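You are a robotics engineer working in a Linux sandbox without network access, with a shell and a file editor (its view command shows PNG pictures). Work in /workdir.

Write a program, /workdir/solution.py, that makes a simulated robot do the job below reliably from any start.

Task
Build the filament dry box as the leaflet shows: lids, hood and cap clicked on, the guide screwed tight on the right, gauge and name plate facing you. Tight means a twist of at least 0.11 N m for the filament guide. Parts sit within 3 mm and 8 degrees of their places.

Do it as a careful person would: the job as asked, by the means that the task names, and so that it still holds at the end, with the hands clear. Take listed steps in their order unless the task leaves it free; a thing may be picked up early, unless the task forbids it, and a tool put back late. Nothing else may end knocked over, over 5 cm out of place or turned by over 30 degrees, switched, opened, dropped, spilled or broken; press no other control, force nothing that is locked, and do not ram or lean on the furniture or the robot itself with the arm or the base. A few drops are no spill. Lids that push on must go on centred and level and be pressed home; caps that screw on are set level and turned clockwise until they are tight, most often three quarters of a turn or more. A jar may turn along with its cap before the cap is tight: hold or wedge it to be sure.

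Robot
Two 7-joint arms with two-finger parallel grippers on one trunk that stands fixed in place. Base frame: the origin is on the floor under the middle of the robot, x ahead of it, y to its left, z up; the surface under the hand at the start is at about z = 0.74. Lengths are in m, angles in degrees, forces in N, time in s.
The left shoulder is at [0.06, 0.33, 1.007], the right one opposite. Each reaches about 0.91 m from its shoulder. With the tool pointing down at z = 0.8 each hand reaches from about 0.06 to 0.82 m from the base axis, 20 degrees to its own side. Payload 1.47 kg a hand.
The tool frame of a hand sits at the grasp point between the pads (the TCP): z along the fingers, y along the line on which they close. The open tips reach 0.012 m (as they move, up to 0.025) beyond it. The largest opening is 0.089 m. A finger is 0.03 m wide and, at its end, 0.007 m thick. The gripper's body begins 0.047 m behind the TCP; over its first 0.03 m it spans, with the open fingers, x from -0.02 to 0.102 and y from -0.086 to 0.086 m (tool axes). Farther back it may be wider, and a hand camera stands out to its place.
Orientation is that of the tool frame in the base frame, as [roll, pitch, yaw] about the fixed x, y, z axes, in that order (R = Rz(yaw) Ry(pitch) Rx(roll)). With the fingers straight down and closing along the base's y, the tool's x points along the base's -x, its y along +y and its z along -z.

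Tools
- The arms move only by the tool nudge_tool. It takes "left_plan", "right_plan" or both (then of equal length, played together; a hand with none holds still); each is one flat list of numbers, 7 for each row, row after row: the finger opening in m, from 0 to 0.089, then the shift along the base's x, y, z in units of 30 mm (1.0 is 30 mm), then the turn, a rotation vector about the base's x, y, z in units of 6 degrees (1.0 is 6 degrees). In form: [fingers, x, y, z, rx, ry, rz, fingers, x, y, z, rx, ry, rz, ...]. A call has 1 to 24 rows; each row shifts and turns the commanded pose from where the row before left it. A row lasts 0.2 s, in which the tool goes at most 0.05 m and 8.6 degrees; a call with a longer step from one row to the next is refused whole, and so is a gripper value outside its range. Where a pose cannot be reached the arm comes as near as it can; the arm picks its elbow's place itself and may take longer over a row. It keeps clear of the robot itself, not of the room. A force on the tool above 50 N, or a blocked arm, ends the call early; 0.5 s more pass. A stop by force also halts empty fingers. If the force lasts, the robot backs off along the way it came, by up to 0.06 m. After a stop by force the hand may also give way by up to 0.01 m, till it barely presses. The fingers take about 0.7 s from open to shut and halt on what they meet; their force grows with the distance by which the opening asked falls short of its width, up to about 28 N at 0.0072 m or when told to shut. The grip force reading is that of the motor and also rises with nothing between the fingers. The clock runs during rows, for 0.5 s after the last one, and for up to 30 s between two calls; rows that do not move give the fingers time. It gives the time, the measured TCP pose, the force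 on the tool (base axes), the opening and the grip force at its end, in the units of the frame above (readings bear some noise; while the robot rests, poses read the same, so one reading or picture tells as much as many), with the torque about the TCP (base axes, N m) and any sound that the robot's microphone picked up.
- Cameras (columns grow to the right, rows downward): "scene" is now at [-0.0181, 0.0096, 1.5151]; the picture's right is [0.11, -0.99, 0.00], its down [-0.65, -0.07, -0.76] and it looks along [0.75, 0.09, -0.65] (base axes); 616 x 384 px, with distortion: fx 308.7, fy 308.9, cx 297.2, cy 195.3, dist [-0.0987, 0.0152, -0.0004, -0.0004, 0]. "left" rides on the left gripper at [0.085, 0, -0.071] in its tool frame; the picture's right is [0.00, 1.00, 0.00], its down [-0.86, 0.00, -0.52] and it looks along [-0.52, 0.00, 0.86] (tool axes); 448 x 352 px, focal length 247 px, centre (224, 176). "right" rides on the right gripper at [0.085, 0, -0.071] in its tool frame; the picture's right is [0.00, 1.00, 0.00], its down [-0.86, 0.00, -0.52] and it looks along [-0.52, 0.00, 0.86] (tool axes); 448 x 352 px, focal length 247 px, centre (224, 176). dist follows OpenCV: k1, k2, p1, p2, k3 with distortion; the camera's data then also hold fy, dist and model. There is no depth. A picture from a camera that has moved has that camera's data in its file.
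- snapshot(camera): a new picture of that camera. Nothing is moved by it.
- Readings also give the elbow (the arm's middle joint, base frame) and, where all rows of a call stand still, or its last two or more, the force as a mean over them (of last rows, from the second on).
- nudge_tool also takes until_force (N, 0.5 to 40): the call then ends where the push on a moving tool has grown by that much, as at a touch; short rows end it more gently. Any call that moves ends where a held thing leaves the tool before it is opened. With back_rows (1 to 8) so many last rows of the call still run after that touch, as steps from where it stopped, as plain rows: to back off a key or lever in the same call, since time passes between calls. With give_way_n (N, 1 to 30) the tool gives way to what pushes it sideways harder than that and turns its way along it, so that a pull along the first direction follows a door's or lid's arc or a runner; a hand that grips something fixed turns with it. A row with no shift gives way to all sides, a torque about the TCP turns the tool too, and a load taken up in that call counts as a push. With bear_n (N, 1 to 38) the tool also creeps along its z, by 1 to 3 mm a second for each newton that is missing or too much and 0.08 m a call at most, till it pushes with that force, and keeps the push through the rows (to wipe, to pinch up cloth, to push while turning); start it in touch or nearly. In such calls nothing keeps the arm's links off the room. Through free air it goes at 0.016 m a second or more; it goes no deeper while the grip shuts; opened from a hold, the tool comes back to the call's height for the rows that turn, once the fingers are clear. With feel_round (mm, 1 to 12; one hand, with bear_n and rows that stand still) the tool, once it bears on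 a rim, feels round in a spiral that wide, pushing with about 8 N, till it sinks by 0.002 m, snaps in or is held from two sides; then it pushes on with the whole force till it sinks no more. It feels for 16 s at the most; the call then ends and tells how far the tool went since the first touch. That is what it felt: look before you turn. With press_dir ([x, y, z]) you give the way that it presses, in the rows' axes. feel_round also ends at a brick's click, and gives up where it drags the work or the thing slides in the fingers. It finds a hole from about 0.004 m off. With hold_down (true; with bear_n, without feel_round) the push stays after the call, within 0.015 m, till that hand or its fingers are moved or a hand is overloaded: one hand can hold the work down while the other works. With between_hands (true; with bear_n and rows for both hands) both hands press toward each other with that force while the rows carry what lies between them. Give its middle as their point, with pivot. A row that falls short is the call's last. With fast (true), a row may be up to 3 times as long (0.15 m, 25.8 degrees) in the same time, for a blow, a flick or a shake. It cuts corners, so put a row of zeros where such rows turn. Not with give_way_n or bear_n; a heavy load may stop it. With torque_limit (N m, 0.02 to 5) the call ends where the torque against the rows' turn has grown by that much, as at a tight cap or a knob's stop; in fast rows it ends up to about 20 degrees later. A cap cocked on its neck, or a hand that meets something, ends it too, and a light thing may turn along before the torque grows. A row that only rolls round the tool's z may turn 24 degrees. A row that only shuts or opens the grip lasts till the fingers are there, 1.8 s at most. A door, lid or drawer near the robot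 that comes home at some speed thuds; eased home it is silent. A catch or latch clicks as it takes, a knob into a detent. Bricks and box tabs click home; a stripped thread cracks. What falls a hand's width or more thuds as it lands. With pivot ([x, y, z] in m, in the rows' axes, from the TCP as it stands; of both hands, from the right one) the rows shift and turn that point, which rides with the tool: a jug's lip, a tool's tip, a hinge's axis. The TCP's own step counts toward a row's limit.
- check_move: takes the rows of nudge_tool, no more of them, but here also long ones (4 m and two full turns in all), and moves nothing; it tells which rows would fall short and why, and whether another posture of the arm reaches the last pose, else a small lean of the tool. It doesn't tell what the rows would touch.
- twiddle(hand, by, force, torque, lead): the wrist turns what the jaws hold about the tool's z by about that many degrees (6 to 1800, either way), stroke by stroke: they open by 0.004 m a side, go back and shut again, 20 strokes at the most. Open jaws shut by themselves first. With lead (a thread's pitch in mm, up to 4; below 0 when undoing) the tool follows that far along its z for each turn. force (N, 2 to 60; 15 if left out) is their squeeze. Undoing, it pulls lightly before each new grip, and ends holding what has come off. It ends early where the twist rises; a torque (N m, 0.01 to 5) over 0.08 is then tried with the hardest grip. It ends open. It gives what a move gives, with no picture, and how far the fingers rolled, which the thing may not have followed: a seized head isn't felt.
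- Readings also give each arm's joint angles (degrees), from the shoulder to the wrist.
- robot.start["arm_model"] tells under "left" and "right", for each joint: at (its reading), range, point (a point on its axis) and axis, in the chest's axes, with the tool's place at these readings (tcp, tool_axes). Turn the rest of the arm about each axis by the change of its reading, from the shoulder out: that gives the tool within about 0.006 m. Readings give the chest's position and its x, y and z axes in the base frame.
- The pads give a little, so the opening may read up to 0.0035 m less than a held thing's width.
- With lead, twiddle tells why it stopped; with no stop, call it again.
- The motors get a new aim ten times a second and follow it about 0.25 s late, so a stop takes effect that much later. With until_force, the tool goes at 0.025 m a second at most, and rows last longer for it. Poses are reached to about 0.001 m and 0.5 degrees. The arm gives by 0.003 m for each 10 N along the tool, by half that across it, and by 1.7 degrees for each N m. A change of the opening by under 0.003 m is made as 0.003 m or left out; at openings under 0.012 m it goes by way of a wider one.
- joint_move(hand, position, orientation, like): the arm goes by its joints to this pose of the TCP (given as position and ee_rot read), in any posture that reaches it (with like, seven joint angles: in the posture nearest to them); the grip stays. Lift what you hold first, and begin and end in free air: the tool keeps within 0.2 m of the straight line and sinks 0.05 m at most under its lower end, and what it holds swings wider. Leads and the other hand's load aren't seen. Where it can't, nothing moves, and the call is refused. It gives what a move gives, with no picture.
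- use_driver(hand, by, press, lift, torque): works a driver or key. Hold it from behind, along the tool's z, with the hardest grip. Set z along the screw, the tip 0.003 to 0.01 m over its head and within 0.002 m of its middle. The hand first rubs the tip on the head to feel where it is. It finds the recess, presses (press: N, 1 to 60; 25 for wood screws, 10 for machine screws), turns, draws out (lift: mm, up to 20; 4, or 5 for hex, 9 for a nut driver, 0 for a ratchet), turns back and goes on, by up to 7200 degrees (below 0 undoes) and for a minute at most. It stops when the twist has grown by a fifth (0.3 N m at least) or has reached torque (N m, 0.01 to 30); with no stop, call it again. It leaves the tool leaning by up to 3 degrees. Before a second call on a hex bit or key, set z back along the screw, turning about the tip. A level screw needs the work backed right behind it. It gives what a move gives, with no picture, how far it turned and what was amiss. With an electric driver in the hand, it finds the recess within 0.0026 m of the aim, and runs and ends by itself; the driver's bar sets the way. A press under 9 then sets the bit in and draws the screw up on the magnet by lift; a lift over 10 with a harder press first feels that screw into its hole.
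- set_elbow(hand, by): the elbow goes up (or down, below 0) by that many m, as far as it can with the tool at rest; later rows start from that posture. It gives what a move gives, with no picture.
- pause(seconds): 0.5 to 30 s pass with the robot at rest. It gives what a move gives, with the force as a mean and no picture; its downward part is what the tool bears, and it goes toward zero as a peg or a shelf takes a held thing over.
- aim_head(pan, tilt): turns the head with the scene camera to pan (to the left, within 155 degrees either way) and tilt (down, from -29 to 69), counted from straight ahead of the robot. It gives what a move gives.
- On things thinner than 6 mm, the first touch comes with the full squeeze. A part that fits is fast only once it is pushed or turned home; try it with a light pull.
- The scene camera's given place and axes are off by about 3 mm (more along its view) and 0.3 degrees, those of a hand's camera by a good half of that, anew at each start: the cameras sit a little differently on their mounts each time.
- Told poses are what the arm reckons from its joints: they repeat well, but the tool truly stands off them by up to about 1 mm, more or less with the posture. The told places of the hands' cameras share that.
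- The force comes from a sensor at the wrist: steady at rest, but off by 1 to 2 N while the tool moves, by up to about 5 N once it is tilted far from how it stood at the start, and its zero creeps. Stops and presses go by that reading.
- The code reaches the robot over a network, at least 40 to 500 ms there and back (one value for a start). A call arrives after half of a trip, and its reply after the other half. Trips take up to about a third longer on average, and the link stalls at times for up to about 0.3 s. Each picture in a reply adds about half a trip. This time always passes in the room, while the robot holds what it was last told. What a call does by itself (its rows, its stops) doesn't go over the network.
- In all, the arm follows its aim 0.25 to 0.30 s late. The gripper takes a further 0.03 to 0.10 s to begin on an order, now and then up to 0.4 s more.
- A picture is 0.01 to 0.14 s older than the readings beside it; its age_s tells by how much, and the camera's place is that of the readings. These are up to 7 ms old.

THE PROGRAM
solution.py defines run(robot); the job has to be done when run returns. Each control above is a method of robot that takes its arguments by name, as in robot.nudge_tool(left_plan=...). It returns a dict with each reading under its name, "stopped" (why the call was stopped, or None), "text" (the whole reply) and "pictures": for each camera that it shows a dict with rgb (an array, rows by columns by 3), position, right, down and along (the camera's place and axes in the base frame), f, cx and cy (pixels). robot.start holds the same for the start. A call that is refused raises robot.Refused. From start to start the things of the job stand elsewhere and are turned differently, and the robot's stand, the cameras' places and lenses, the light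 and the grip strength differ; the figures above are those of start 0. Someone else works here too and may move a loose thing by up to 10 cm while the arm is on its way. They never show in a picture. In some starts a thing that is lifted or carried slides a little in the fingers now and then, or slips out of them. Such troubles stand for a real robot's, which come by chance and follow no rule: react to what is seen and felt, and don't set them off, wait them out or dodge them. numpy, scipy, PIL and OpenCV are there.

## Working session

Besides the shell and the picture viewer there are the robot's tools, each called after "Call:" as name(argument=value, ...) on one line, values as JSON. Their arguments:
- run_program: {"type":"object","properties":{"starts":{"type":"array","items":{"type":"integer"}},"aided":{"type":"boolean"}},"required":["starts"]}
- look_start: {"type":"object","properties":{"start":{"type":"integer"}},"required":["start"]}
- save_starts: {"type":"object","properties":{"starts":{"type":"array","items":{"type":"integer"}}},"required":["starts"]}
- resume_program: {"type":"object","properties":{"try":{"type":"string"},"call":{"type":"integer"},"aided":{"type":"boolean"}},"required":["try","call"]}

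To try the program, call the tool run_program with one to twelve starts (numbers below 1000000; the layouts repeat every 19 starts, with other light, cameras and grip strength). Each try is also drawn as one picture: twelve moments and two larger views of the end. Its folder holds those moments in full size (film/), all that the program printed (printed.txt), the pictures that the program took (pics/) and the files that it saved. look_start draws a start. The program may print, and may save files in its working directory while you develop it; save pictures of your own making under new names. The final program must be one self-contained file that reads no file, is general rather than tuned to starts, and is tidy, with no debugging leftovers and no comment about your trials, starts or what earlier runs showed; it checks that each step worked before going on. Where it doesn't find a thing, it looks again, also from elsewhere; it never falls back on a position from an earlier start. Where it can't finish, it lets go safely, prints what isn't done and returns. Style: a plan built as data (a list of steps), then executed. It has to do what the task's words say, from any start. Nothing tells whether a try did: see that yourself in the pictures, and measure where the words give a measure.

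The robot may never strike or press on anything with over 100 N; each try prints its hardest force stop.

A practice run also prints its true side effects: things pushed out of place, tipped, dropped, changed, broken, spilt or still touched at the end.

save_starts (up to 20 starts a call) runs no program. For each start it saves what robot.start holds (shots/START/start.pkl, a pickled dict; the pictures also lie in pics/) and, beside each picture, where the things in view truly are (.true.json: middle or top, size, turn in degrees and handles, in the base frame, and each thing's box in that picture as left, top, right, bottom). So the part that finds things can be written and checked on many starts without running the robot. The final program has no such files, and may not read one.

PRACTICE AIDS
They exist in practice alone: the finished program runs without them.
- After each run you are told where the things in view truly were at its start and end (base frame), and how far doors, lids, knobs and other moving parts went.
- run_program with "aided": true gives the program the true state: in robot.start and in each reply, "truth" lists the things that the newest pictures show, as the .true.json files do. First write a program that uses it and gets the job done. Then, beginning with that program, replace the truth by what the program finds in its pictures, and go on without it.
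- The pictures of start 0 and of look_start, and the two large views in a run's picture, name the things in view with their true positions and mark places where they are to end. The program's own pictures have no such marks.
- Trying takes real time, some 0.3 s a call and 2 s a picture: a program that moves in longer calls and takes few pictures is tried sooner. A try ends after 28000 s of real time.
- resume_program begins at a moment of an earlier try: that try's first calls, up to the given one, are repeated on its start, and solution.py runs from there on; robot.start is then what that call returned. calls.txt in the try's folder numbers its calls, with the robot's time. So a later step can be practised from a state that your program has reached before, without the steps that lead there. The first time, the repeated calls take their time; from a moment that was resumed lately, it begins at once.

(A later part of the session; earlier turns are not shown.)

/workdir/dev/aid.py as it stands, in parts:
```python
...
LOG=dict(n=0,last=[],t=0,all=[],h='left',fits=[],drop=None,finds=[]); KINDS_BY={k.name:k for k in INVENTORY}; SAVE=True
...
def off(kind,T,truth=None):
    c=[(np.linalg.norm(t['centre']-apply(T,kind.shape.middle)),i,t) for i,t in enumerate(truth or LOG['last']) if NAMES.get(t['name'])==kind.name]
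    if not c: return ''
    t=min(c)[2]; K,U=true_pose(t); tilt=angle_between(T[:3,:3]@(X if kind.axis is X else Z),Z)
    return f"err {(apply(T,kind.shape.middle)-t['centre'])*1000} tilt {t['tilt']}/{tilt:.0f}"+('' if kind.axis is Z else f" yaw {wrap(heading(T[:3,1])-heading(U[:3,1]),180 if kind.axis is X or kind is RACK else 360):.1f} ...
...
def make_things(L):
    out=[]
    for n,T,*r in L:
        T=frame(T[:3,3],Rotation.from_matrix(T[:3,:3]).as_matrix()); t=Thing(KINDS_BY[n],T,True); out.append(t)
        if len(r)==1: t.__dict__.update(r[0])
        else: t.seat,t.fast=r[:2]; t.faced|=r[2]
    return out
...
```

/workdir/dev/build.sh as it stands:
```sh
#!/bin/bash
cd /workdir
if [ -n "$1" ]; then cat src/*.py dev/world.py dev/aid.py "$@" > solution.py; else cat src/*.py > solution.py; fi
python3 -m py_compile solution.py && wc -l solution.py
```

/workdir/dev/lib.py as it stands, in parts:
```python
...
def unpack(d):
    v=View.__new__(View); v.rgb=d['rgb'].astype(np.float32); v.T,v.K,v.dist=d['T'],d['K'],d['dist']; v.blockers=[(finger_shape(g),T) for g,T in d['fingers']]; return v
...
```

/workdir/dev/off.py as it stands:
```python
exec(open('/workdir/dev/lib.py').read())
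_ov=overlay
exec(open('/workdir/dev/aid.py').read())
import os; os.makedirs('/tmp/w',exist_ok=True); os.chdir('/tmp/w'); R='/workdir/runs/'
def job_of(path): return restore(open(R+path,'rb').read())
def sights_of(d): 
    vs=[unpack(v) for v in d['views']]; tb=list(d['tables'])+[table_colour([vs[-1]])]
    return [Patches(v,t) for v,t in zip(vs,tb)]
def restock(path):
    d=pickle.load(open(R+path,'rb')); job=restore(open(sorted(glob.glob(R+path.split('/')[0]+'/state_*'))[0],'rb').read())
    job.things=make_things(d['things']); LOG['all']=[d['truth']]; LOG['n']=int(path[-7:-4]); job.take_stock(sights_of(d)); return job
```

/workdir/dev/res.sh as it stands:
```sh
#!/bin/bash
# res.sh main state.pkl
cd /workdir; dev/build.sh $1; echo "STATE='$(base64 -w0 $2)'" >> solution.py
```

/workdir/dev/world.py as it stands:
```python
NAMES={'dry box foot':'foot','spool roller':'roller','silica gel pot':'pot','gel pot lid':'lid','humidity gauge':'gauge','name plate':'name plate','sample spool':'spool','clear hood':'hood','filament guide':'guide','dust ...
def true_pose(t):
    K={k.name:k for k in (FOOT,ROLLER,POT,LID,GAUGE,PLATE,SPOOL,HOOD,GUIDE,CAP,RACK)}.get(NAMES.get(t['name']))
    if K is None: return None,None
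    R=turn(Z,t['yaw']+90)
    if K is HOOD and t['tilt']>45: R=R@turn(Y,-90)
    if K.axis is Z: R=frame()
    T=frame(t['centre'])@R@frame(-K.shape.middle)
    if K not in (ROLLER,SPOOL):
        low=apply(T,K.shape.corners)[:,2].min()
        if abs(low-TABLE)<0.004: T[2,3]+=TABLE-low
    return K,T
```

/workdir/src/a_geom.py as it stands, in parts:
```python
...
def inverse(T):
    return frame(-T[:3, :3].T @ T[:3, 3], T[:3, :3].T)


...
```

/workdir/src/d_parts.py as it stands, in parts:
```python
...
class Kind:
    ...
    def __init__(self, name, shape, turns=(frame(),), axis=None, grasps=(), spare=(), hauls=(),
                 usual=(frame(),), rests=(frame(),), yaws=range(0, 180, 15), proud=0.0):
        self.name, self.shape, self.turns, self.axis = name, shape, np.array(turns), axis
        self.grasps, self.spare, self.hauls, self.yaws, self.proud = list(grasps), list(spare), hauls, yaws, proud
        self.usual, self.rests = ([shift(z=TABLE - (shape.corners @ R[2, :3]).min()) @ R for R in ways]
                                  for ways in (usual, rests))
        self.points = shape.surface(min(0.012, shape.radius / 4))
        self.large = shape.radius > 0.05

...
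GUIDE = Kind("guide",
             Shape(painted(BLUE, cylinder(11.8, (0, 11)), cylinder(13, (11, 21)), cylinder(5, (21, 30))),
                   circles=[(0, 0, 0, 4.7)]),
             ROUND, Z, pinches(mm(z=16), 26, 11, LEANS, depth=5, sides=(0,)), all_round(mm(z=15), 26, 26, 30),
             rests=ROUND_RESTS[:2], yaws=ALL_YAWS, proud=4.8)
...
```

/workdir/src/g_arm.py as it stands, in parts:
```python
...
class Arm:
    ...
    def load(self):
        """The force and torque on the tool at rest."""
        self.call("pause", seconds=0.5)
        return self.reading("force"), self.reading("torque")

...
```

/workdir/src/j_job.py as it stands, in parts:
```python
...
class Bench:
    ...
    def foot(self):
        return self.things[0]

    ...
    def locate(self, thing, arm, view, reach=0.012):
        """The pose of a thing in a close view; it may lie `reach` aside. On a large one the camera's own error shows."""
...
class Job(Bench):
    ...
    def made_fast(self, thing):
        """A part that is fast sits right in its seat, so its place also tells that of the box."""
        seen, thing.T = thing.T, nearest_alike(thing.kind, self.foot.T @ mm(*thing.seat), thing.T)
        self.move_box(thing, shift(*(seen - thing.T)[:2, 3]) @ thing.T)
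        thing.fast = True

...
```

Call:
run_program(starts=[122,129,132,117,133,134,137,138,139,140,144,145], aided=true)

```text
start 122: the program ran to its end; ended at 76 s after 33 calls; force stops 0; side effects: none; picture: runs/039_start122/film.png
truly, at the start (base frame, m): spool roller middle [0.487, 0.139, 0.763], turned -83.0 degrees; spool roller middle [0.495, 0.07, 0.763], turned -83.0 degrees; silica gel pot middle [0.609, 0.344, 0.76], turned 105.0 degrees; silica gel pot middle [0.501, 0.409, 0.76], turned -175.0 degrees; humidity gauge middle [0.443, -0.008, 0.756], turned 153.0 degrees; name plate middle [0.471, -0.06, 0.752], turned 138.0 degrees; sample spool middle [0.685, 0.348, 0.806], turned -89.0 degrees; gel pot lid middle [0.5, 0.278, 0.745], turned -33.0 degrees; gel pot lid middle [0.556, 0.363, 0.745], turned -169.0 degrees; gel pot lid middle [0.6, 0.484, 0.745], turned 34.0 degrees; clear hood middle [0.71, -0.179, 0.789], turned 180.0 degrees; filament guide middle [0.493, -0.119, 0.755], turned -67.0 degrees; dust cap middle [0.519, -0.206, 0.748], turned -107.0 degrees; roller holder middle [0.491, 0.105, 0.751], turned -83.0 degrees; dry box foot middle [0.65, 0.1, 0.756], turned -90.0 degrees
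truly, at the end (base frame, m): spool roller middle [0.487, 0.139, 0.763], turned -83.0 degrees; spool roller middle [0.495, 0.07, 0.763], turned -83.0 degrees; silica gel pot middle [0.609, 0.344, 0.76], turned 105.0 degrees; silica gel pot middle [0.501, 0.409, 0.76], turned -175.0 degrees; humidity gauge middle [0.443, -0.008, 0.756], turned 153.0 degrees; name plate middle [0.471, -0.06, 0.752], turned 138.0 degrees; gel pot lid middle [0.5, 0.278, 0.745], turned -33.0 degrees; gel pot lid middle [0.556, 0.363, 0.745], turned -169.0 degrees; gel pot lid middle [0.6, 0.484, 0.745], turned 34.0 degrees; clear hood middle [0.71, -0.179, 0.789], turned 180.0 degrees; filament guide middle [0.493, -0.119, 0.755], turned -67.0 degrees; dust cap middle [0.519, -0.206, 0.748], turned -107.0 degrees; roller holder middle [0.491, 0.105, 0.751], turned -83.0 degrees; dry box foot middle [0.65, 0.1, 0.756], turned -90.0 degrees
       ~^^^^^^^^^^^^^^^^^^^
  File "solution.py", line 1597, in locate
    slack = [slide(Z, 0.002), swivel(X, 0.7), swivel(Y, 0.7)] * thing.kind.large
            ~~~~~~~~~~~~~~~~~~~~~~~~~~~~~~~~~~~~~~~~~~~~~~~~~~^~~~~~~~~~~~~~~~~~
TypeError: can't multiply sequence by non-int of type 'numpy.bool'

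start 129: the program ran to its end; ended at 71 s after 33 calls; force stops 0; side effects: none; picture: runs/039_start129/film.png
truly, at the start (base frame, m): spool roller middle [0.525, -0.145, 0.763], turned -93.0 degrees; spool roller middle [0.521, -0.215, 0.763], turned -93.0 degrees; silica gel pot middle [0.814, 0.253, 0.76], turned -34.0 degrees; silica gel pot middle [0.585, 0.131, 0.76], turned -74.0 degrees; silica gel pot middle [0.687, 0.281, 0.76], turned -176.0 degrees; humidity gauge middle [0.593, -0.229, 0.756], turned -104.0 degrees; name plate middle [0.55, -0.284, 0.752], turned -117.0 degrees; sample spool middle [0.826, 0.093, 0.806], turned -61.0 degrees; gel pot lid middle [0.558, 0.073, 0.745], turned -20.0 degrees; gel pot lid middle [0.674, 0.102, 0.745], turned -45.0 degrees; gel pot lid middle [0.551, 0.189, 0.745], turned -89.0 degrees; clear hood middle [0.76, -0.362, 0.789], turned -68.0 degrees; filament guide middle [0.551, -0.342, 0.755], turned -26.0 degrees; dust cap middle [0.713, -0.572, 0.748], turned 15.0 degrees; roller holder middle [0.523, -0.179, 0.751], turned -93.0 degrees
truly, at the end (base frame, m): spool roller middle [0.525, -0.145, 0.763], turned -93.0 degrees; spool roller middle [0.521, -0.215, 0.763], turned -93.0 degrees; silica gel pot middle [0.814, 0.253, 0.76], turned -34.0 degrees; silica gel pot middle [0.585, 0.131, 0.76], turned -74.0 degrees; silica gel pot middle [0.687, 0.281, 0.76], turned -176.0 degrees; humidity gauge middle [0.593, -0.229, 0.756], turned -104.0 degrees; name plate middle [0.55, -0.284, 0.752], turned -117.0 degrees; sample spool middle [0.826, 0.093, 0.806], turned -61.0 degrees; gel pot lid middle [0.558, 0.073, 0.745], turned -20.0 degrees; gel pot lid middle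 [0.674, 0.102, 0.745], turned -45.0 degrees; gel pot lid middle [0.551, 0.189, 0.745], turned -89.0 degrees; clear hood middle [0.76, -0.362, 0.789], turned -68.0 degrees; filament guide middle [0.551, -0.342, 0.755], turned -26.0 degrees; roller holder middle [0.523, -0.179, 0.751], turned -93.0 degrees; dry box foot middle [0.7, -0.1, 0.756], turned -90.0 degrees; spool holder middle [0.826, 0.093, 0.753], turned -61.0 degrees
       ~^^^^^^^^^^^^^^^^^^^
  File "solution.py", line 1597, in locate
    slack = [slide(Z, 0.002), swivel(X, 0.7), swivel(Y, 0.7)] * thing.kind.large
            ~~~~~~~~~~~~~~~~~~~~~~~~~~~~~~~~~~~~~~~~~~~~~~~~~~^~~~~~~~~~~~~~~~~~
TypeError: can't multiply sequence by non-int of type 'numpy.bool'

start 132: the program ran to its end; ended at 64 s after 33 calls; force stops 0; side effects: none; picture: runs/039_start132/film.png
truly, at the start (base frame, m): spool roller middle [0.603, 0.101, 0.763], turned -91.0 degrees; spool roller middle [0.602, 0.031, 0.763], turned -91.0 degrees; silica gel pot middle [0.655, 0.386, 0.76], turned 57.0 degrees; silica gel pot middle [0.712, 0.519, 0.76], turned 14.0 degrees; silica gel pot middle [0.848, 0.4, 0.76], turned -18.0 degrees; humidity gauge middle [0.553, -0.094, 0.756], turned 44.0 degrees; name plate middle [0.566, -0.169, 0.752], turned -14.0 degrees; sample spool middle [0.707, 0.256, 0.806], turned -112.0 degrees; gel pot lid middle [0.602, 0.182, 0.745], turned 26.0 degrees; gel pot lid middle [0.559, 0.243, 0.745], turned 77.0 degrees; gel pot lid middle [0.622, 0.311, 0.745], turned -44.0 degrees; clear hood middle [0.792, -0.271, 0.789], turned 46.0 degrees; filament guide middle [0.616, -0.255, 0.755], turned -93.0 degrees; dust cap middle [0.606, -0.316, 0.748], turned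 119.0 degrees; roller holder middle [0.603, 0.067, 0.751], turned -91.0 degrees; spool holder middle [0.707, 0.256, 0.753], turned -112.0 degrees
truly, at the end (base frame, m): spool roller middle [0.603, 0.101, 0.763], turned -91.0 degrees; spool roller middle [0.602, 0.031, 0.763], turned -91.0 degrees; silica gel pot middle [0.655, 0.386, 0.76], turned 57.0 degrees; humidity gauge middle [0.553, -0.094, 0.756], turned 44.0 degrees; name plate middle [0.566, -0.169, 0.752], turned -14.0 degrees; sample spool middle [0.707, 0.256, 0.806], turned -112.0 degrees; gel pot lid middle [0.602, 0.182, 0.745], turned 26.0 degrees; gel pot lid middle [0.559, 0.243, 0.745], turned 77.0 degrees; gel pot lid middle [0.622, 0.311, 0.745], turned -44.0 degrees; clear hood middle [0.792, -0.271, 0.789], turned 46.0 degrees; filament guide middle [0.616, -0.255, 0.755], turned -93.0 degrees; dust cap middle [0.606, -0.316, 0.748], turned 119.0 degrees; roller holder middle [0.603, 0.067, 0.751], turned -91.0 degrees; dry box foot middle [0.75, 0.05, 0.756], turned -90.0 degrees; spool holder middle [0.707, 0.256, 0.753], turned -112.0 degrees; dry box leaflet middle [0.94, 0.1, 0.873], turned -92.0 degrees
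       ~^^^^^^^^^^^^^^^^^^^
  File "solution.py", line 1597, in locate
    slack = [slide(Z, 0.002), swivel(X, 0.7), swivel(Y, 0.7)] * thing.kind.large
            ~~~~~~~~~~~~~~~~~~~~~~~~~~~~~~~~~~~~~~~~~~~~~~~~~~^~~~~~~~~~~~~~~~~~
TypeError: can't multiply sequence by non-int of type 'numpy.bool'

start 117: the program ran to its end; ended at 61 s after 33 calls; force stops 0; side effects: none; picture: runs/039_start117/film.png
truly, at the start (base frame, m): spool roller middle [0.619, 0.083, 0.763], turned -96.0 degrees; spool roller middle [0.612, 0.013, 0.763], turned -96.0 degrees; silica gel pot middle [0.693, 0.389, 0.76], turned 37.0 degrees; silica gel pot middle [0.571, 0.263, 0.76], turned 90.0 degrees; silica gel pot middle [0.914, 0.306, 0.76], turned -177.0 degrees; humidity gauge middle [0.726, -0.101, 0.756], turned -1.0 degrees; name plate middle [0.549, -0.077, 0.752], turned -45.0 degrees; sample spool middle [0.741, 0.252, 0.806], turned -111.0 degrees; gel pot lid middle [0.6, 0.196, 0.745], turned 40.0 degrees; gel pot lid middle [0.655, 0.287, 0.745], turned 107.0 degrees; gel pot lid middle [0.601, 0.353, 0.745], turned -141.0 degrees; clear hood middle [0.762, -0.288, 0.789], turned -21.0 degrees; filament guide middle [0.603, -0.152, 0.755], turned -41.0 degrees; dust cap middle [0.559, -0.221, 0.748], turned 19.0 degrees; roller holder middle [0.615, 0.049, 0.751], turned -96.0 degrees
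truly, at the end (base frame, m): spool roller middle [0.619, 0.083, 0.763], turned -96.0 degrees; spool roller middle [0.612, 0.013, 0.763], turned -96.0 degrees; silica gel pot middle [0.693, 0.389, 0.76], turned 37.0 degrees; silica gel pot middle [0.571, 0.263, 0.76], turned 90.0 degrees; humidity gauge middle [0.726, -0.101, 0.756], turned -1.0 degrees; name plate middle [0.549, -0.077, 0.752], turned -45.0 degrees; sample spool middle [0.741, 0.252, 0.806], turned -111.0 degrees; gel pot lid middle [0.6, 0.196, 0.745], turned 40.0 degrees; gel pot lid middle [0.655, 0.287, 0.745], turned 107.0 degrees; gel pot lid middle [0.601, 0.353, 0.745], turned -141.0 degrees; clear hood middle [0.762, -0.288, 0.789], turned -21.0 degrees; filament guide middle [0.603, -0.152, 0.755], turned -41.0 degrees; dust cap middle [0.559, -0.221, 0.748], turned 19.0 degrees; roller holder middle [0.615, 0.049, 0.751], turned -96.0 degrees; dry box foot middle [0.75, 0.05, 0.756], turned -90.0 degrees; spool holder middle [0.741, 0.252, 0.753], turned -111.0 degrees
       ~^^^^^^^^^^^^^^^^^^^
  File "solution.py", line 1597, in locate
    slack = [slide(Z, 0.002), swivel(X, 0.7), swivel(Y, 0.7)] * thing.kind.large
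            ~~~~~~~~~~~~~~~~~~~~~~~~~~~~~~~~~~~~~~~~~~~~~~~~~~^~~~~~~~~~~~~~~~~~
TypeError: can't multiply sequence by non-int of type 'numpy.bool'

start 133: the program ran to its end; ended at 67 s after 33 calls; force stops 0; side effects: none; picture: runs/039_start133/film.png
truly, at the start (base frame, m): spool roller middle [0.478, 0.131, 0.763], turned -95.0 degrees; spool roller middle [0.473, 0.061, 0.763], turned -95.0 degrees; silica gel pot middle [0.621, 0.263, 0.76], turned 141.0 degrees; silica gel pot middle [0.621, 0.355, 0.76], turned 167.0 degrees; silica gel pot middle [0.776, -0.013, 0.76], turned 50.0 degrees; humidity gauge middle [0.479, -0.017, 0.756], turned 158.0 degrees; name plate middle [0.471, -0.158, 0.752], turned 4.0 degrees; sample spool middle [0.73, 0.197, 0.806], turned -74.0 degrees; gel pot lid middle [0.514, 0.253, 0.745], turned -49.0 degrees; gel pot lid middle [0.514, 0.312, 0.745], turned -88.0 degrees; gel pot lid middle [0.484, 0.386, 0.745], turned -168.0 degrees; clear hood middle [0.72, -0.271, 0.789], turned 43.0 degrees; filament guide middle [0.47, -0.269, 0.755], turned -162.0 degrees; dust cap middle [0.521, -0.264, 0.748], turned -90.0 degrees; roller holder middle [0.476, 0.097, 0.751], turned -95.0 degrees; dry box foot middle [0.65, 0.0, 0.756], turned -90.0 degrees
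truly, at the end (base frame, m): spool roller middle [0.478, 0.131, 0.763], turned -95.0 degrees; spool roller middle [0.473, 0.061, 0.763], turned -95.0 degrees; silica gel pot middle [0.621, 0.263, 0.76], turned 141.0 degrees; silica gel pot middle [0.621, 0.355, 0.76], turned 167.0 degrees; silica gel pot middle [0.776, -0.013, 0.76], turned 50.0 degrees; humidity gauge middle [0.479, -0.017, 0.756], turned 158.0 degrees; name plate middle [0.471, -0.158, 0.752], turned 4.0 degrees; sample spool middle [0.73, 0.197, 0.806], turned -74.0 degrees; gel pot lid middle [0.514, 0.253, 0.745], turned -49.0 degrees; gel pot lid middle [0.514, 0.312, 0.745], turned -88.0 degrees; gel pot lid middle [0.484, 0.386, 0.745], turned -168.0 degrees; clear hood middle [0.72, -0.271, 0.789], turned 43.0 degrees; filament guide middle [0.47, -0.269, 0.755], turned -162.0 degrees; dust cap middle [0.521, -0.264, 0.748], turned -90.0 degrees; roller holder middle [0.476, 0.097, 0.751], turned -95.0 degrees; dry box foot middle [0.65, 0.0, 0.756], turned -90.0 degrees
       ~^^^^^^^^^^^^^^^^^^^
  File "solution.py", line 1597, in locate
    slack = [slide(Z, 0.002), swivel(X, 0.7), swivel(Y, 0.7)] * thing.kind.large
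            ~~~~~~~~~~~~~~~~~~~~~~~~~~~~~~~~~~~~~~~~~~~~~~~~~~^~~~~~~~~~~~~~~~~~
TypeError: can't multiply sequence by non-int of type 'numpy.bool'

start 134: the program ran to its end; ended at 61 s after 33 calls; force stops 0; side effects: none; picture: runs/039_start134/film.png
truly, at the start (base frame, m): spool roller middle [0.669, -0.003, 0.763], turned -87.0 degrees; spool roller middle [0.673, -0.073, 0.763], turned -87.0 degrees; silica gel pot middle [0.609, 0.086, 0.76], turned -112.0 degrees; silica gel pot middle [0.617, 0.255, 0.76], turned -105.0 degrees; silica gel pot middle [0.773, 0.286, 0.76], turned -153.0 degrees; humidity gauge middle [0.634, -0.16, 0.756], turned 59.0 degrees; name plate middle [0.746, -0.262, 0.752], turned 160.0 degrees; sample spool middle [0.768, 0.134, 0.806], turned -110.0 degrees; gel pot lid middle [0.596, 0.031, 0.745], turned 177.0 degrees; gel pot lid middle [0.69, 0.097, 0.745], turned -176.0 degrees; gel pot lid middle [0.62, 0.144, 0.745], turned 84.0 degrees; clear hood middle [0.857, -0.373, 0.826], turned -97.0 degrees; filament guide middle [0.666, -0.244, 0.755], turned 90.0 degrees; dust cap middle [0.647, -0.289, 0.748], turned -105.0 degrees
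truly, at the end (base frame, m): spool roller middle [0.669, -0.003, 0.763], turned -87.0 degrees; spool roller middle [0.673, -0.073, 0.763], turned -87.0 degrees; silica gel pot middle [0.609, 0.086, 0.76], turned -112.0 degrees; silica gel pot middle [0.617, 0.255, 0.76], turned -105.0 degrees; silica gel pot middle [0.773, 0.286, 0.76], turned -153.0 degrees; humidity gauge middle [0.634, -0.16, 0.756], turned 59.0 degrees; name plate middle [0.746, -0.262, 0.752], turned 160.0 degrees; sample spool middle [0.768, 0.134, 0.806], turned -110.0 degrees; gel pot lid middle [0.596, 0.031, 0.745], turned 177.0 degrees; gel pot lid middle [0.69, 0.097, 0.745], turned -176.0 degrees; gel pot lid middle [0.62, 0.144, 0.745], turned 84.0 degrees; clear hood middle [0.857, -0.373, 0.826], turned -97.0 degrees; filament guide middle [0.666, -0.244, 0.755], turned 90.0 degrees; dust cap middle [0.647, -0.289, 0.748], turned -105.0 degrees; roller holder middle [0.671, -0.037, 0.751], turned -87.0 degrees; dry box foot middle [0.8, -0.1, 0.756], turned -90.0 degrees
       ~^^^^^^^^^^^^^^^^^^^
  File "solution.py", line 1597, in locate
    slack = [slide(Z, 0.002), swivel(X, 0.7), swivel(Y, 0.7)] * thing.kind.large
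            ~~~~~~~~~~~~~~~~~~~~~~~~~~~~~~~~~~~~~~~~~~~~~~~~~~^~~~~~~~~~~~~~~~~~
TypeError: can't multiply sequence by non-int of type 'numpy.bool'

start 137: the program ran to its end; ended at 76 s after 33 calls; force stops 0; side effects: none; picture: runs/039_start137/film.png
truly, at the start (base frame, m): spool roller middle [0.578, 0.064, 0.763], turned -85.0 degrees; spool roller middle [0.584, -0.006, 0.763], turned -85.0 degrees; silica gel pot middle [0.538, 0.418, 0.76], turned -99.0 degrees; silica gel pot middle [0.619, 0.221, 0.76], turned 151.0 degrees; silica gel pot middle [0.67, 0.41, 0.76], turned -34.0 degrees; humidity gauge middle [0.556, -0.156, 0.756], turned 151.0 degrees; name plate middle [0.623, -0.271, 0.752], turned -41.0 degrees; sample spool middle [0.851, 0.268, 0.806], turned -109.0 degrees; gel pot lid middle [0.76, 0.199, 0.745], turned -100.0 degrees; gel pot lid middle [0.671, 0.279, 0.745], turned 127.0 degrees; gel pot lid middle [0.739, 0.288, 0.745], turned 52.0 degrees; clear hood middle [0.781, -0.295, 0.789], turned -110.0 degrees; filament guide middle [0.587, -0.34, 0.755], turned 93.0 degrees; dust cap middle [0.6, -0.206, 0.748], turned -142.0 degrees; roller holder middle [0.581, 0.029, 0.751], turned -85.0 degrees
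truly, at the end (base frame, m): spool roller middle [0.578, 0.064, 0.763], turned -85.0 degrees; spool roller middle [0.584, -0.006, 0.763], turned -85.0 degrees; silica gel pot middle [0.538, 0.418, 0.76], turned -99.0 degrees; silica gel pot middle [0.619, 0.221, 0.76], turned 151.0 degrees; silica gel pot middle [0.67, 0.41, 0.76], turned -34.0 degrees; humidity gauge middle [0.556, -0.156, 0.756], turned 151.0 degrees; name plate middle [0.623, -0.271, 0.752], turned -41.0 degrees; sample spool middle [0.851, 0.268, 0.806], turned -109.0 degrees; gel pot lid middle [0.671, 0.279, 0.745], turned 127.0 degrees; clear hood middle [0.781, -0.295, 0.789], turned -110.0 degrees; filament guide middle [0.587, -0.34, 0.755], turned 93.0 degrees; dust cap middle [0.6, -0.206, 0.748], turned -142.0 degrees; roller holder middle [0.581, 0.029, 0.751], turned -85.0 degrees; dry box foot middle [0.75, 0.05, 0.756], turned -90.0 degrees
       ~^^^^^^^^^^^^^^^^^^^
  File "solution.py", line 1597, in locate
    slack = [slide(Z, 0.002), swivel(X, 0.7), swivel(Y, 0.7)] * thing.kind.large
            ~~~~~~~~~~~~~~~~~~~~~~~~~~~~~~~~~~~~~~~~~~~~~~~~~~^~~~~~~~~~~~~~~~~~
TypeError: can't multiply sequence by non-int of type 'numpy.bool'

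start 138: the program ran to its end; ended at 72 s after 34 calls; force stops 0; side effects: none; picture: runs/039_start138/film.png
truly, at the start (base frame, m): spool roller middle [0.521, 0.168, 0.763], turned -108.0 degrees; spool roller middle [0.499, 0.101, 0.763], turned -108.0 degrees; silica gel pot middle [0.444, -0.058, 0.76], turned 143.0 degrees; silica gel pot middle [0.528, 0.411, 0.76], turned -72.0 degrees; silica gel pot middle [0.429, 0.324, 0.76], turned -158.0 degrees; humidity gauge middle [0.519, -0.044, 0.756], turned -174.0 degrees; name plate middle [0.581, -0.044, 0.752], turned 29.0 degrees; sample spool middle [0.798, 0.209, 0.806], turned -123.0 degrees; gel pot lid middle [0.58, 0.287, 0.745], turned -78.0 degrees; gel pot lid middle [0.493, 0.312, 0.745], turned 70.0 degrees; gel pot lid middle [0.496, 0.491, 0.745], turned -166.0 degrees; clear hood middle [0.638, -0.167, 0.789], turned -175.0 degrees; filament guide middle [0.47, -0.227, 0.755], turned -47.0 degrees; dust cap middle [0.707, -0.303, 0.748], turned -19.0 degrees; roller holder middle [0.51, 0.135, 0.751], turned -108.0 degrees; dry box foot middle [0.65, 0.1, 0.756], turned -90.0 degrees
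truly, at the end (base frame, m): spool roller middle [0.521, 0.168, 0.763], turned -108.0 degrees; spool roller middle [0.499, 0.101, 0.763], turned -108.0 degrees; silica gel pot middle [0.444, -0.058, 0.76], turned 143.0 degrees; silica gel pot middle [0.528, 0.411, 0.76], turned -72.0 degrees; silica gel pot middle [0.429, 0.324, 0.76], turned -158.0 degrees; humidity gauge middle [0.519, -0.044, 0.756], turned -174.0 degrees; name plate middle [0.581, -0.044, 0.752], turned 29.0 degrees; sample spool middle [0.798, 0.209, 0.806], turned -123.0 degrees; gel pot lid middle [0.58, 0.287, 0.745], turned -78.0 degrees; gel pot lid middle [0.493, 0.312, 0.745], turned 70.0 degrees; gel pot lid middle [0.496, 0.491, 0.745], turned -166.0 degrees; clear hood middle [0.638, -0.167, 0.789], turned -175.0 degrees; filament guide middle [0.47, -0.227, 0.755], turned -47.0 degrees; dust cap middle [0.707, -0.303, 0.748], turned -19.0 degrees; roller holder middle [0.51, 0.135, 0.751], turned -108.0 degrees; dry box foot middle [0.65, 0.1, 0.756], turned -90.0 degrees
       ~^^^^^^^^^^^^^^^^^^^
  File "solution.py", line 1597, in locate
    slack = [slide(Z, 0.002), swivel(X, 0.7), swivel(Y, 0.7)] * thing.kind.large
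            ~~~~~~~~~~~~~~~~~~~~~~~~~~~~~~~~~~~~~~~~~~~~~~~~~~^~~~~~~~~~~~~~~~~~
TypeError: can't multiply sequence by non-int of type 'numpy.bool'

start 139: the program ran to its end; ended at 67 s after 33 calls; force stops 0; side effects: none; picture: runs/039_start139/film.png
truly, at the start (base frame, m): spool roller middle [0.489, 0.006, 0.763], turned -96.0 degrees; spool roller middle [0.481, -0.063, 0.763], turned -96.0 degrees; silica gel pot middle [0.552, 0.265, 0.76], turned -161.0 degrees; silica gel pot middle [0.831, 0.059, 0.76], turned 22.0 degrees; silica gel pot middle [0.574, 0.11, 0.76], turned -20.0 degrees; humidity gauge middle [0.464, -0.172, 0.756], turned -168.0 degrees; name plate middle [0.51, -0.135, 0.752], turned 171.0 degrees; sample spool middle [0.662, 0.2, 0.806], turned -87.0 degrees; gel pot lid middle [0.517, 0.091, 0.745], turned 104.0 degrees; gel pot lid middle [0.579, 0.198, 0.745], turned -173.0 degrees; gel pot lid middle [0.486, 0.296, 0.745], turned -152.0 degrees; clear hood middle [0.729, -0.308, 0.789], turned 159.0 degrees; filament guide middle [0.537, -0.191, 0.755], turned 107.0 degrees; dust cap middle [0.535, -0.274, 0.748], turned 13.0 degrees; roller holder middle [0.485, -0.028, 0.751], turned -96.0 degrees; dry box foot middle [0.65, -0.05, 0.756], turned -90.0 degrees
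truly, at the end (base frame, m): spool roller middle [0.489, 0.006, 0.763], turned -96.0 degrees; spool roller middle [0.481, -0.063, 0.763], turned -96.0 degrees; silica gel pot middle [0.552, 0.265, 0.76], turned -161.0 degrees; silica gel pot middle [0.574, 0.11, 0.76], turned -20.0 degrees; humidity gauge middle [0.464, -0.172, 0.756], turned -168.0 degrees; name plate middle [0.51, -0.135, 0.752], turned 171.0 degrees; sample spool middle [0.662, 0.2, 0.806], turned -87.0 degrees; gel pot lid middle [0.517, 0.091, 0.745], turned 104.0 degrees; gel pot lid middle [0.579, 0.198, 0.745], turned -173.0 degrees; gel pot lid middle [0.486, 0.296, 0.745], turned -152.0 degrees; clear hood middle [0.729, -0.308, 0.789], turned 159.0 degrees; filament guide middle [0.537, -0.191, 0.755], turned 107.0 degrees; dust cap middle [0.535, -0.274, 0.748], turned 13.0 degrees; roller holder middle [0.485, -0.028, 0.751], turned -96.0 degrees; dry box foot middle [0.65, -0.05, 0.756], turned -90.0 degrees; spool holder middle [0.662, 0.2, 0.753], turned -87.0 degrees
       ~^^^^^^^^^^^^^^^^^^^
  File "solution.py", line 1597, in locate
    slack = [slide(Z, 0.002), swivel(X, 0.7), swivel(Y, 0.7)] * thing.kind.large
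            ~~~~~~~~~~~~~~~~~~~~~~~~~~~~~~~~~~~~~~~~~~~~~~~~~~^~~~~~~~~~~~~~~~~~
TypeError: can't multiply sequence by non-int of type 'numpy.bool'

start 140: the program ran to its end; ended at 68 s after 34 calls; force stops 0; side effects: none; picture: runs/039_start140/film.png
truly, at the start (base frame, m): spool roller middle [0.484, 0.143, 0.763], turned -91.0 degrees; spool roller middle [0.482, 0.073, 0.763], turned -91.0 degrees; silica gel pot middle [0.776, 0.271, 0.76], turned -129.0 degrees; silica gel pot middle [0.509, 0.223, 0.76], turned 172.0 degrees; silica gel pot middle [0.441, 0.284, 0.76], turned -94.0 degrees; humidity gauge middle [0.554, 0.06, 0.756], turned -104.0 degrees; name plate middle [0.572, -0.11, 0.752], turned 125.0 degrees; sample spool middle [0.695, 0.346, 0.806], turned -109.0 degrees; gel pot lid middle [0.613, 0.31, 0.745], turned -98.0 degrees; gel pot lid middle [0.601, 0.377, 0.745], turned -140.0 degrees; gel pot lid middle [0.593, 0.492, 0.745], turned -4.0 degrees; clear hood middle [0.706, -0.146, 0.789], turned -94.0 degrees; filament guide middle [0.571, -0.046, 0.755], turned 104.0 degrees; dust cap middle [0.518, -0.127, 0.748], turned -39.0 degrees; roller holder middle [0.483, 0.109, 0.751], turned -91.0 degrees; dry box foot middle [0.65, 0.1, 0.756], turned -90.0 degrees
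truly, at the end (base frame, m): spool roller middle [0.484, 0.143, 0.763], turned -91.0 degrees; spool roller middle [0.482, 0.073, 0.763], turned -91.0 degrees; silica gel pot middle [0.509, 0.223, 0.76], turned 172.0 degrees; silica gel pot middle [0.441, 0.284, 0.76], turned -94.0 degrees; humidity gauge middle [0.554, 0.06, 0.756], turned -104.0 degrees; name plate middle [0.572, -0.11, 0.752], turned 125.0 degrees; sample spool middle [0.695, 0.346, 0.806], turned -109.0 degrees; gel pot lid middle [0.601, 0.377, 0.745], turned -140.0 degrees; gel pot lid middle [0.593, 0.492, 0.745], turned -4.0 degrees; clear hood middle [0.706, -0.146, 0.789], turned -94.0 degrees; filament guide middle [0.571, -0.046, 0.755], turned 104.0 degrees; dust cap middle [0.518, -0.127, 0.748], turned -39.0 degrees; roller holder middle [0.483, 0.109, 0.751], turned -91.0 degrees; dry box foot middle [0.65, 0.1, 0.756], turned -90.0 degrees
       ~^^^^^^^^^^^^^^^^^^^
  File "solution.py", line 1597, in locate
    slack = [slide(Z, 0.002), swivel(X, 0.7), swivel(Y, 0.7)] * thing.kind.large
            ~~~~~~~~~~~~~~~~~~~~~~~~~~~~~~~~~~~~~~~~~~~~~~~~~~^~~~~~~~~~~~~~~~~~
TypeError: can't multiply sequence by non-int of type 'numpy.bool'

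start 144: the program ran to its end; ended at 71 s after 33 calls; force stops 0; side effects: none; picture: runs/039_start144/film.png
truly, at the start (base frame, m): spool roller middle [0.547, 0.027, 0.763], turned -100.0 degrees; spool roller middle [0.535, -0.042, 0.763], turned -100.0 degrees; silica gel pot middle [0.586, 0.25, 0.76], turned 18.0 degrees; silica gel pot middle [0.552, 0.193, 0.76], turned -69.0 degrees; silica gel pot middle [0.665, 0.259, 0.76], turned -65.0 degrees; humidity gauge middle [0.57, -0.182, 0.756], turned 30.0 degrees; name plate middle [0.528, -0.232, 0.752], turned 162.0 degrees; sample spool middle [0.77, 0.253, 0.806], turned -98.0 degrees; gel pot lid middle [0.636, 0.158, 0.745], turned -88.0 degrees; gel pot lid middle [0.505, 0.128, 0.745], turned -55.0 degrees; gel pot lid middle [0.532, 0.333, 0.745], turned 48.0 degrees; clear hood middle [0.765, -0.328, 0.789], turned 56.0 degrees; filament guide middle [0.551, -0.284, 0.755], turned 41.0 degrees; dust cap middle [0.504, -0.428, 0.748], turned 111.0 degrees; roller holder middle [0.541, -0.007, 0.751], turned -100.0 degrees; dry box foot middle [0.7, 0.0, 0.756], turned -90.0 degrees
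truly, at the end (base frame, m): spool roller middle [0.547, 0.027, 0.763], turned -100.0 degrees; spool roller middle [0.535, -0.042, 0.763], turned -100.0 degrees; silica gel pot middle [0.586, 0.25, 0.76], turned 18.0 degrees; silica gel pot middle [0.552, 0.193, 0.76], turned -69.0 degrees; silica gel pot middle [0.665, 0.259, 0.76], turned -65.0 degrees; humidity gauge middle [0.57, -0.182, 0.756], turned 30.0 degrees; name plate middle [0.528, -0.232, 0.752], turned 162.0 degrees; gel pot lid middle [0.636, 0.158, 0.745], turned -88.0 degrees; gel pot lid middle [0.505, 0.128, 0.745], turned -55.0 degrees; gel pot lid middle [0.532, 0.333, 0.745], turned 48.0 degrees; clear hood middle [0.765, -0.328, 0.789], turned 56.0 degrees; filament guide middle [0.551, -0.284, 0.755], turned 41.0 degrees; dust cap middle [0.504, -0.428, 0.748], turned 111.0 degrees; roller holder middle [0.541, -0.007, 0.751], turned -100.0 degrees; dry box foot middle [0.7, 0.0, 0.756], turned -90.0 degrees
       ~^^^^^^^^^^^^^^^^^^^
  File "solution.py", line 1597, in locate
    slack = [slide(Z, 0.002), swivel(X, 0.7), swivel(Y, 0.7)] * thing.kind.large
            ~~~~~~~~~~~~~~~~~~~~~~~~~~~~~~~~~~~~~~~~~~~~~~~~~~^~~~~~~~~~~~~~~~~~
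TypeError: can't multiply sequence by non-int of type 'numpy.bool'

start 145: the program ran to its end; ended at 70 s after 33 calls; force stops 0; side effects: none; picture: runs/039_start145/film.png
truly, at the start (base frame, m): spool roller middle [0.53, -0.013, 0.763], turned -92.0 degrees; spool roller middle [0.527, -0.083, 0.763], turned -92.0 degrees; silica gel pot middle [0.808, 0.049, 0.76], turned -114.0 degrees; silica gel pot middle [0.796, 0.207, 0.76], turned 97.0 degrees; silica gel pot middle [0.599, 0.247, 0.76], turned 123.0 degrees; humidity gauge middle [0.513, -0.197, 0.756], turned 137.0 degrees; name plate middle [0.546, -0.149, 0.752], turned 166.0 degrees; sample spool middle [0.673, 0.138, 0.806], turned -128.0 degrees; gel pot lid middle [0.548, 0.112, 0.745], turned 148.0 degrees; gel pot lid middle [0.542, 0.223, 0.745], turned -86.0 degrees; gel pot lid middle [0.501, 0.301, 0.745], turned 160.0 degrees; clear hood middle [0.731, -0.271, 0.789], turned -2.0 degrees; filament guide middle [0.585, -0.381, 0.755], turned -44.0 degrees; dust cap middle [0.606, -0.441, 0.748], turned 34.0 degrees; roller holder middle [0.528, -0.047, 0.751], turned -92.0 degrees; spool holder middle [0.673, 0.138, 0.753], turned -128.0 degrees
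truly, at the end (base frame, m): spool roller middle [0.53, -0.013, 0.763], turned -92.0 degrees; spool roller middle [0.527, -0.083, 0.763], turned -92.0 degrees; silica gel pot middle [0.808, 0.049, 0.76], turned -114.0 degrees; silica gel pot middle [0.796, 0.207, 0.76], turned 97.0 degrees; silica gel pot middle [0.599, 0.247, 0.76], turned 123.0 degrees; humidity gauge middle [0.513, -0.197, 0.756], turned 137.0 degrees; name plate middle [0.546, -0.149, 0.752], turned 166.0 degrees; sample spool middle [0.673, 0.138, 0.806], turned -128.0 degrees; gel pot lid middle [0.548, 0.112, 0.745], turned 148.0 degrees; gel pot lid middle [0.542, 0.223, 0.745], turned -86.0 degrees; gel pot lid middle [0.501, 0.301, 0.745], turned 160.0 degrees; clear hood middle [0.731, -0.271, 0.789], turned -2.0 degrees; filament guide middle [0.585, -0.381, 0.755], turned -44.0 degrees; dust cap middle [0.606, -0.441, 0.748], turned 34.0 degrees; roller holder middle [0.528, -0.047, 0.751], turned -92.0 degrees; dry box foot middle [0.7, -0.05, 0.756], turned -90.0 degrees
       ~^^^^^^^^^^^^^^^^^^^
  File "solution.py", line 1597, in locate
    slack = [slide(Z, 0.002), swivel(X, 0.7), swivel(Y, 0.7)] * thing.kind.large
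            ~~~~~~~~~~~~~~~~~~~~~~~~~~~~~~~~~~~~~~~~~~~~~~~~~~^~~~~~~~~~~~~~~~~~
TypeError: can't multiply sequence by non-int of type 'numpy.bool'
```

```bash
cd /workdir; sed -i 's/self.large = shape.radius > 0.05/self.large = bool(shape.radius > 0.05)/' src/d_parts.py; dev/build.sh dev/none.py; rm -rf runs/039_*; cat > /tmp/sm.py <<'E'
exec(open('/workdir/dev/off.py').read())
job=job_of('038_start122/state_232.pkl')
for f in('038_start122/250_locate_foot.pkl','038_start122/234_locate_lid.pkl','038_start124/379_locate_hood.pkl'):
    d=pickle.load(open(R+f,'rb')); job.things=make_things(d['things']); LOG['last']=d['truth']
    job.locate(job.things[d['i']],types.SimpleNamespace(table=d['table']),unpack(d['view']),0.005)
job=restock('038_start122/survey_280.pkl')
print([(t.kind.name,t.seat is not None,t.sure) for t in job.things])
job=job_of('038_start129/state_600.pkl'); g=[t for t in job.things if t.kind is GUIDE][0]
print((inverse(job.foot.T)@g.T)[:3,3]*1000,g.T[:3,3]*1000); job.made_fast(g); print((inverse(job.foot.T)@g.T)[:3,3]*1000,g.T[:3,3]*1000)
E
python3 /tmp/sm.py | cut -c1-330; dev/res.sh dev/none.py runs/038_start132/state_429.pkl
```

```text
2149 solution.py
 #232 locate foot moved [1.8 0.2 0. ] [ 0.   0.  -0.1] s0.41/0.62 L0.50 err [ 2.   0.6 -0.3] tilt 0/0 yaw -0.1 
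 #232 locate lid moved [ 0.4 -0.3  0. ] [0. 0. 0.] s0.55/1.00 L0.68 err [-0.1  0.8  0.4] tilt 0/0 
 #232 locate hood moved [-0.3 -1.5  0. ] [ 0.  -0.  -0.4] s0.71/0.54 L0.57 err [ 0.6 -0.8 -0.6] tilt 90/90 yaw -0.5 
 #280 found spool m0 [499.3 505.3 800. ] err [-0.7  0.3  0. ] tilt 90/90 yaw -0.5
 #280 found roller rack m0 [489.  104.2 751.5] err [-2.   1.2  0.5] tilt 0/0 yaw 0.1
 #280 found hood m0 [ 708.8 -180.1  788.4] err [-1.2 -1.1 -0.6] tilt 90/90 yaw 0.0
 #280 found lid m0 [599.8 484.8 745.5] err [-0.2  0.8  0.5] tilt 0/180
 #280 found lid m0 [681.2  22.3 792. ] err [-0.8 -0.7  1. ] tilt 0/167
 #280 found guide m0 [ 491.8 -118.9  755. ] err [-1.2  0.1  0. ] tilt 0/0
 #280 found cap m0 [ 518.3 -206.5  748. ] err [-0.7 -0.5  0. ] tilt 0/0
 #280 found name plate m0 [470.1 -60.1 752. ] err [-0.9 -0.1 -0. ] tilt 0/0 yaw 179.1
 #280 found gauge m0 [442.3  -8.  756. ] err [-0.7  0.   0. ] tilt 0/0 yaw 179.5
 #280 stock cpu 63 foot err [-0.6 -1.5 -0.3] tilt 0/0 yaw -0.1 unsure []
[('foot', True, False), ('roller', True, True), ('roller', True, True), ('pot', True, True), ('pot', True, True), ('pot', True, True), ('lid', True, True), ('spool', False, True), ('roller rack', False, True), ('hood', False, True), ('lid', False, True), ('lid', False, True), ('guide', False, True), ('cap', False, True), ('name 
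[ -4.2 -73.7 162.3] [ 705.5 -173.4  902.3]
[  0.  -71.8 162.3] [ 705.5 -173.4  902.3]
2149 solution.py
```

Call:
resume_program(try="038_start132", call=429, aided=true)

```text
start 132: the program ran to its end; ended at 1155 s after 250 calls; force stops 0; side effects: none; picture: runs/040_start132/film.png
truly, at the start (base frame, m): spool roller middle [0.603, 0.101, 0.763], turned -91.0 degrees; spool roller middle [0.602, 0.031, 0.763], turned -91.0 degrees; silica gel pot middle [0.655, 0.386, 0.76], turned 57.0 degrees; silica gel pot middle [0.712, 0.519, 0.76], turned 14.0 degrees; silica gel pot middle [0.848, 0.4, 0.76], turned -18.0 degrees; humidity gauge middle [0.553, -0.094, 0.756], turned 44.0 degrees; name plate middle [0.566, -0.169, 0.752], turned -14.0 degrees; sample spool middle [0.707, 0.256, 0.806], turned -112.0 degrees; gel pot lid middle [0.602, 0.182, 0.745], turned 26.0 degrees; gel pot lid middle [0.559, 0.243, 0.745], turned 77.0 degrees; gel pot lid middle [0.622, 0.311, 0.745], turned -44.0 degrees; clear hood middle [0.792, -0.271, 0.789], turned 46.0 degrees; filament guide middle [0.616, -0.255, 0.755], turned -93.0 degrees; dust cap middle [0.606, -0.316, 0.748], turned 119.0 degrees; roller holder middle [0.603, 0.067, 0.751], turned -91.0 degrees; spool holder middle [0.707, 0.256, 0.753], turned -112.0 degrees
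truly, at the end (base frame, m): spool roller middle [0.759, 0.082, 0.767], turned -91.0 degrees; spool roller middle [0.757, 0.013, 0.767], turned -91.0 degrees; silica gel pot middle [0.779, -0.031, 0.77], turned -5.0 degrees; silica gel pot middle [0.738, 0.125, 0.77], turned -17.0 degrees; silica gel pot middle [0.782, 0.123, 0.77], turned -34.0 degrees; humidity gauge middle [0.731, -0.027, 0.766], turned -91.0 degrees; name plate middle [0.693, 0.049, 0.762], turned -92.0 degrees; sample spool middle [0.757, 0.047, 0.827], turned -91.0 degrees; gel pot lid middle [0.782, 0.123, 0.79], turned 25.0 degrees; gel pot lid middle [0.779, -0.031, 0.79], turned 45.0 degrees; gel pot lid middle [0.738, 0.125, 0.79], turned -90.0 degrees; clear hood middle [0.758, 0.047, 0.836], turned -91.0 degrees; filament guide middle [0.757, -0.025, 0.917], turned -79.0 degrees; dust cap middle [0.757, -0.025, 0.932], turned 149.0 degrees
LEFT 0
```

```bash
cd /workdir; grep -E "^==|looking|popped|down left|HEARD|locate guide|held cap|result" runs/040_start132/log.txt | sed 's/  */ /g' | cut -c1-150 | tail -12; dev/build.sh dev/none.py; tail -c 200 solution.py
```

```text
 #593 locate guide moved [-0.3 -0.2 0. ] [0. 0. 0.] s0.68/1.00 L0.65 err [-0.3 0.6 0.5] tilt 0/0 
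 #611 locate guide moved [0.2 0. 0. ] [0. 0. 0.] s0.70/0.96 L0.64 err [-0.1 0.6 0.1] tilt 0/0 
 #628 locate guide moved [ 0. -0.2 0. ] [0. 0. 0.] s0.73/0.96 L0.65 err [-0. 0.4 0.7] tilt 0/0 
 #637 locate guide moved [-0. 0.2 0. ] [0. 0. 0.] s0.62/1.00 L0.66 err [-0.1 0.6 0.3] tilt 0/0 
== place cap 638 1091.4 cpu 4
 #651 held cap moved [-0.2 -0.3 -0.3] [-0. 0. 0.] s0.73/0.88 L0.62 err [ 0. 0.6 -0.8] tilt 0/0 
 #651 locate guide moved [-0.2 0.1 0. ] [0. 0. 0.] s0.53/0.94 L0.64 err [-0.2 0.7 0.3] tilt 0/0 
 #656 down left -1.2
 #659 locate guide moved [-0.1 -0.4 0. ] [0. 0. 0.] s0.80/0.68 L0.43 err [-0.3 0.3 0.3] tilt 0/0 
 #659 result cap [ 0.3 -71.9 185.1] (0, -71.8, 183.9)
== click cap 660 1128.4 cpu 6
 #674 nudge r t1148 p [752.9 -27.1 966.9] F [-0.5, -0.9, 18.6] M [-0.21, -0.17, -0.1] g 0.0 21.7 HEARD snap q [ 26 34 -2 89 17 16 -20]
2149 solution.py
_.pop('back_off')
        else: job=Job(robot)
        main(job)
    except Exception: traceback.print_exc(file=sys.stdout); print(traceback.format_exc()[-300:],file=out)
    finally: sys.stdout=out
```

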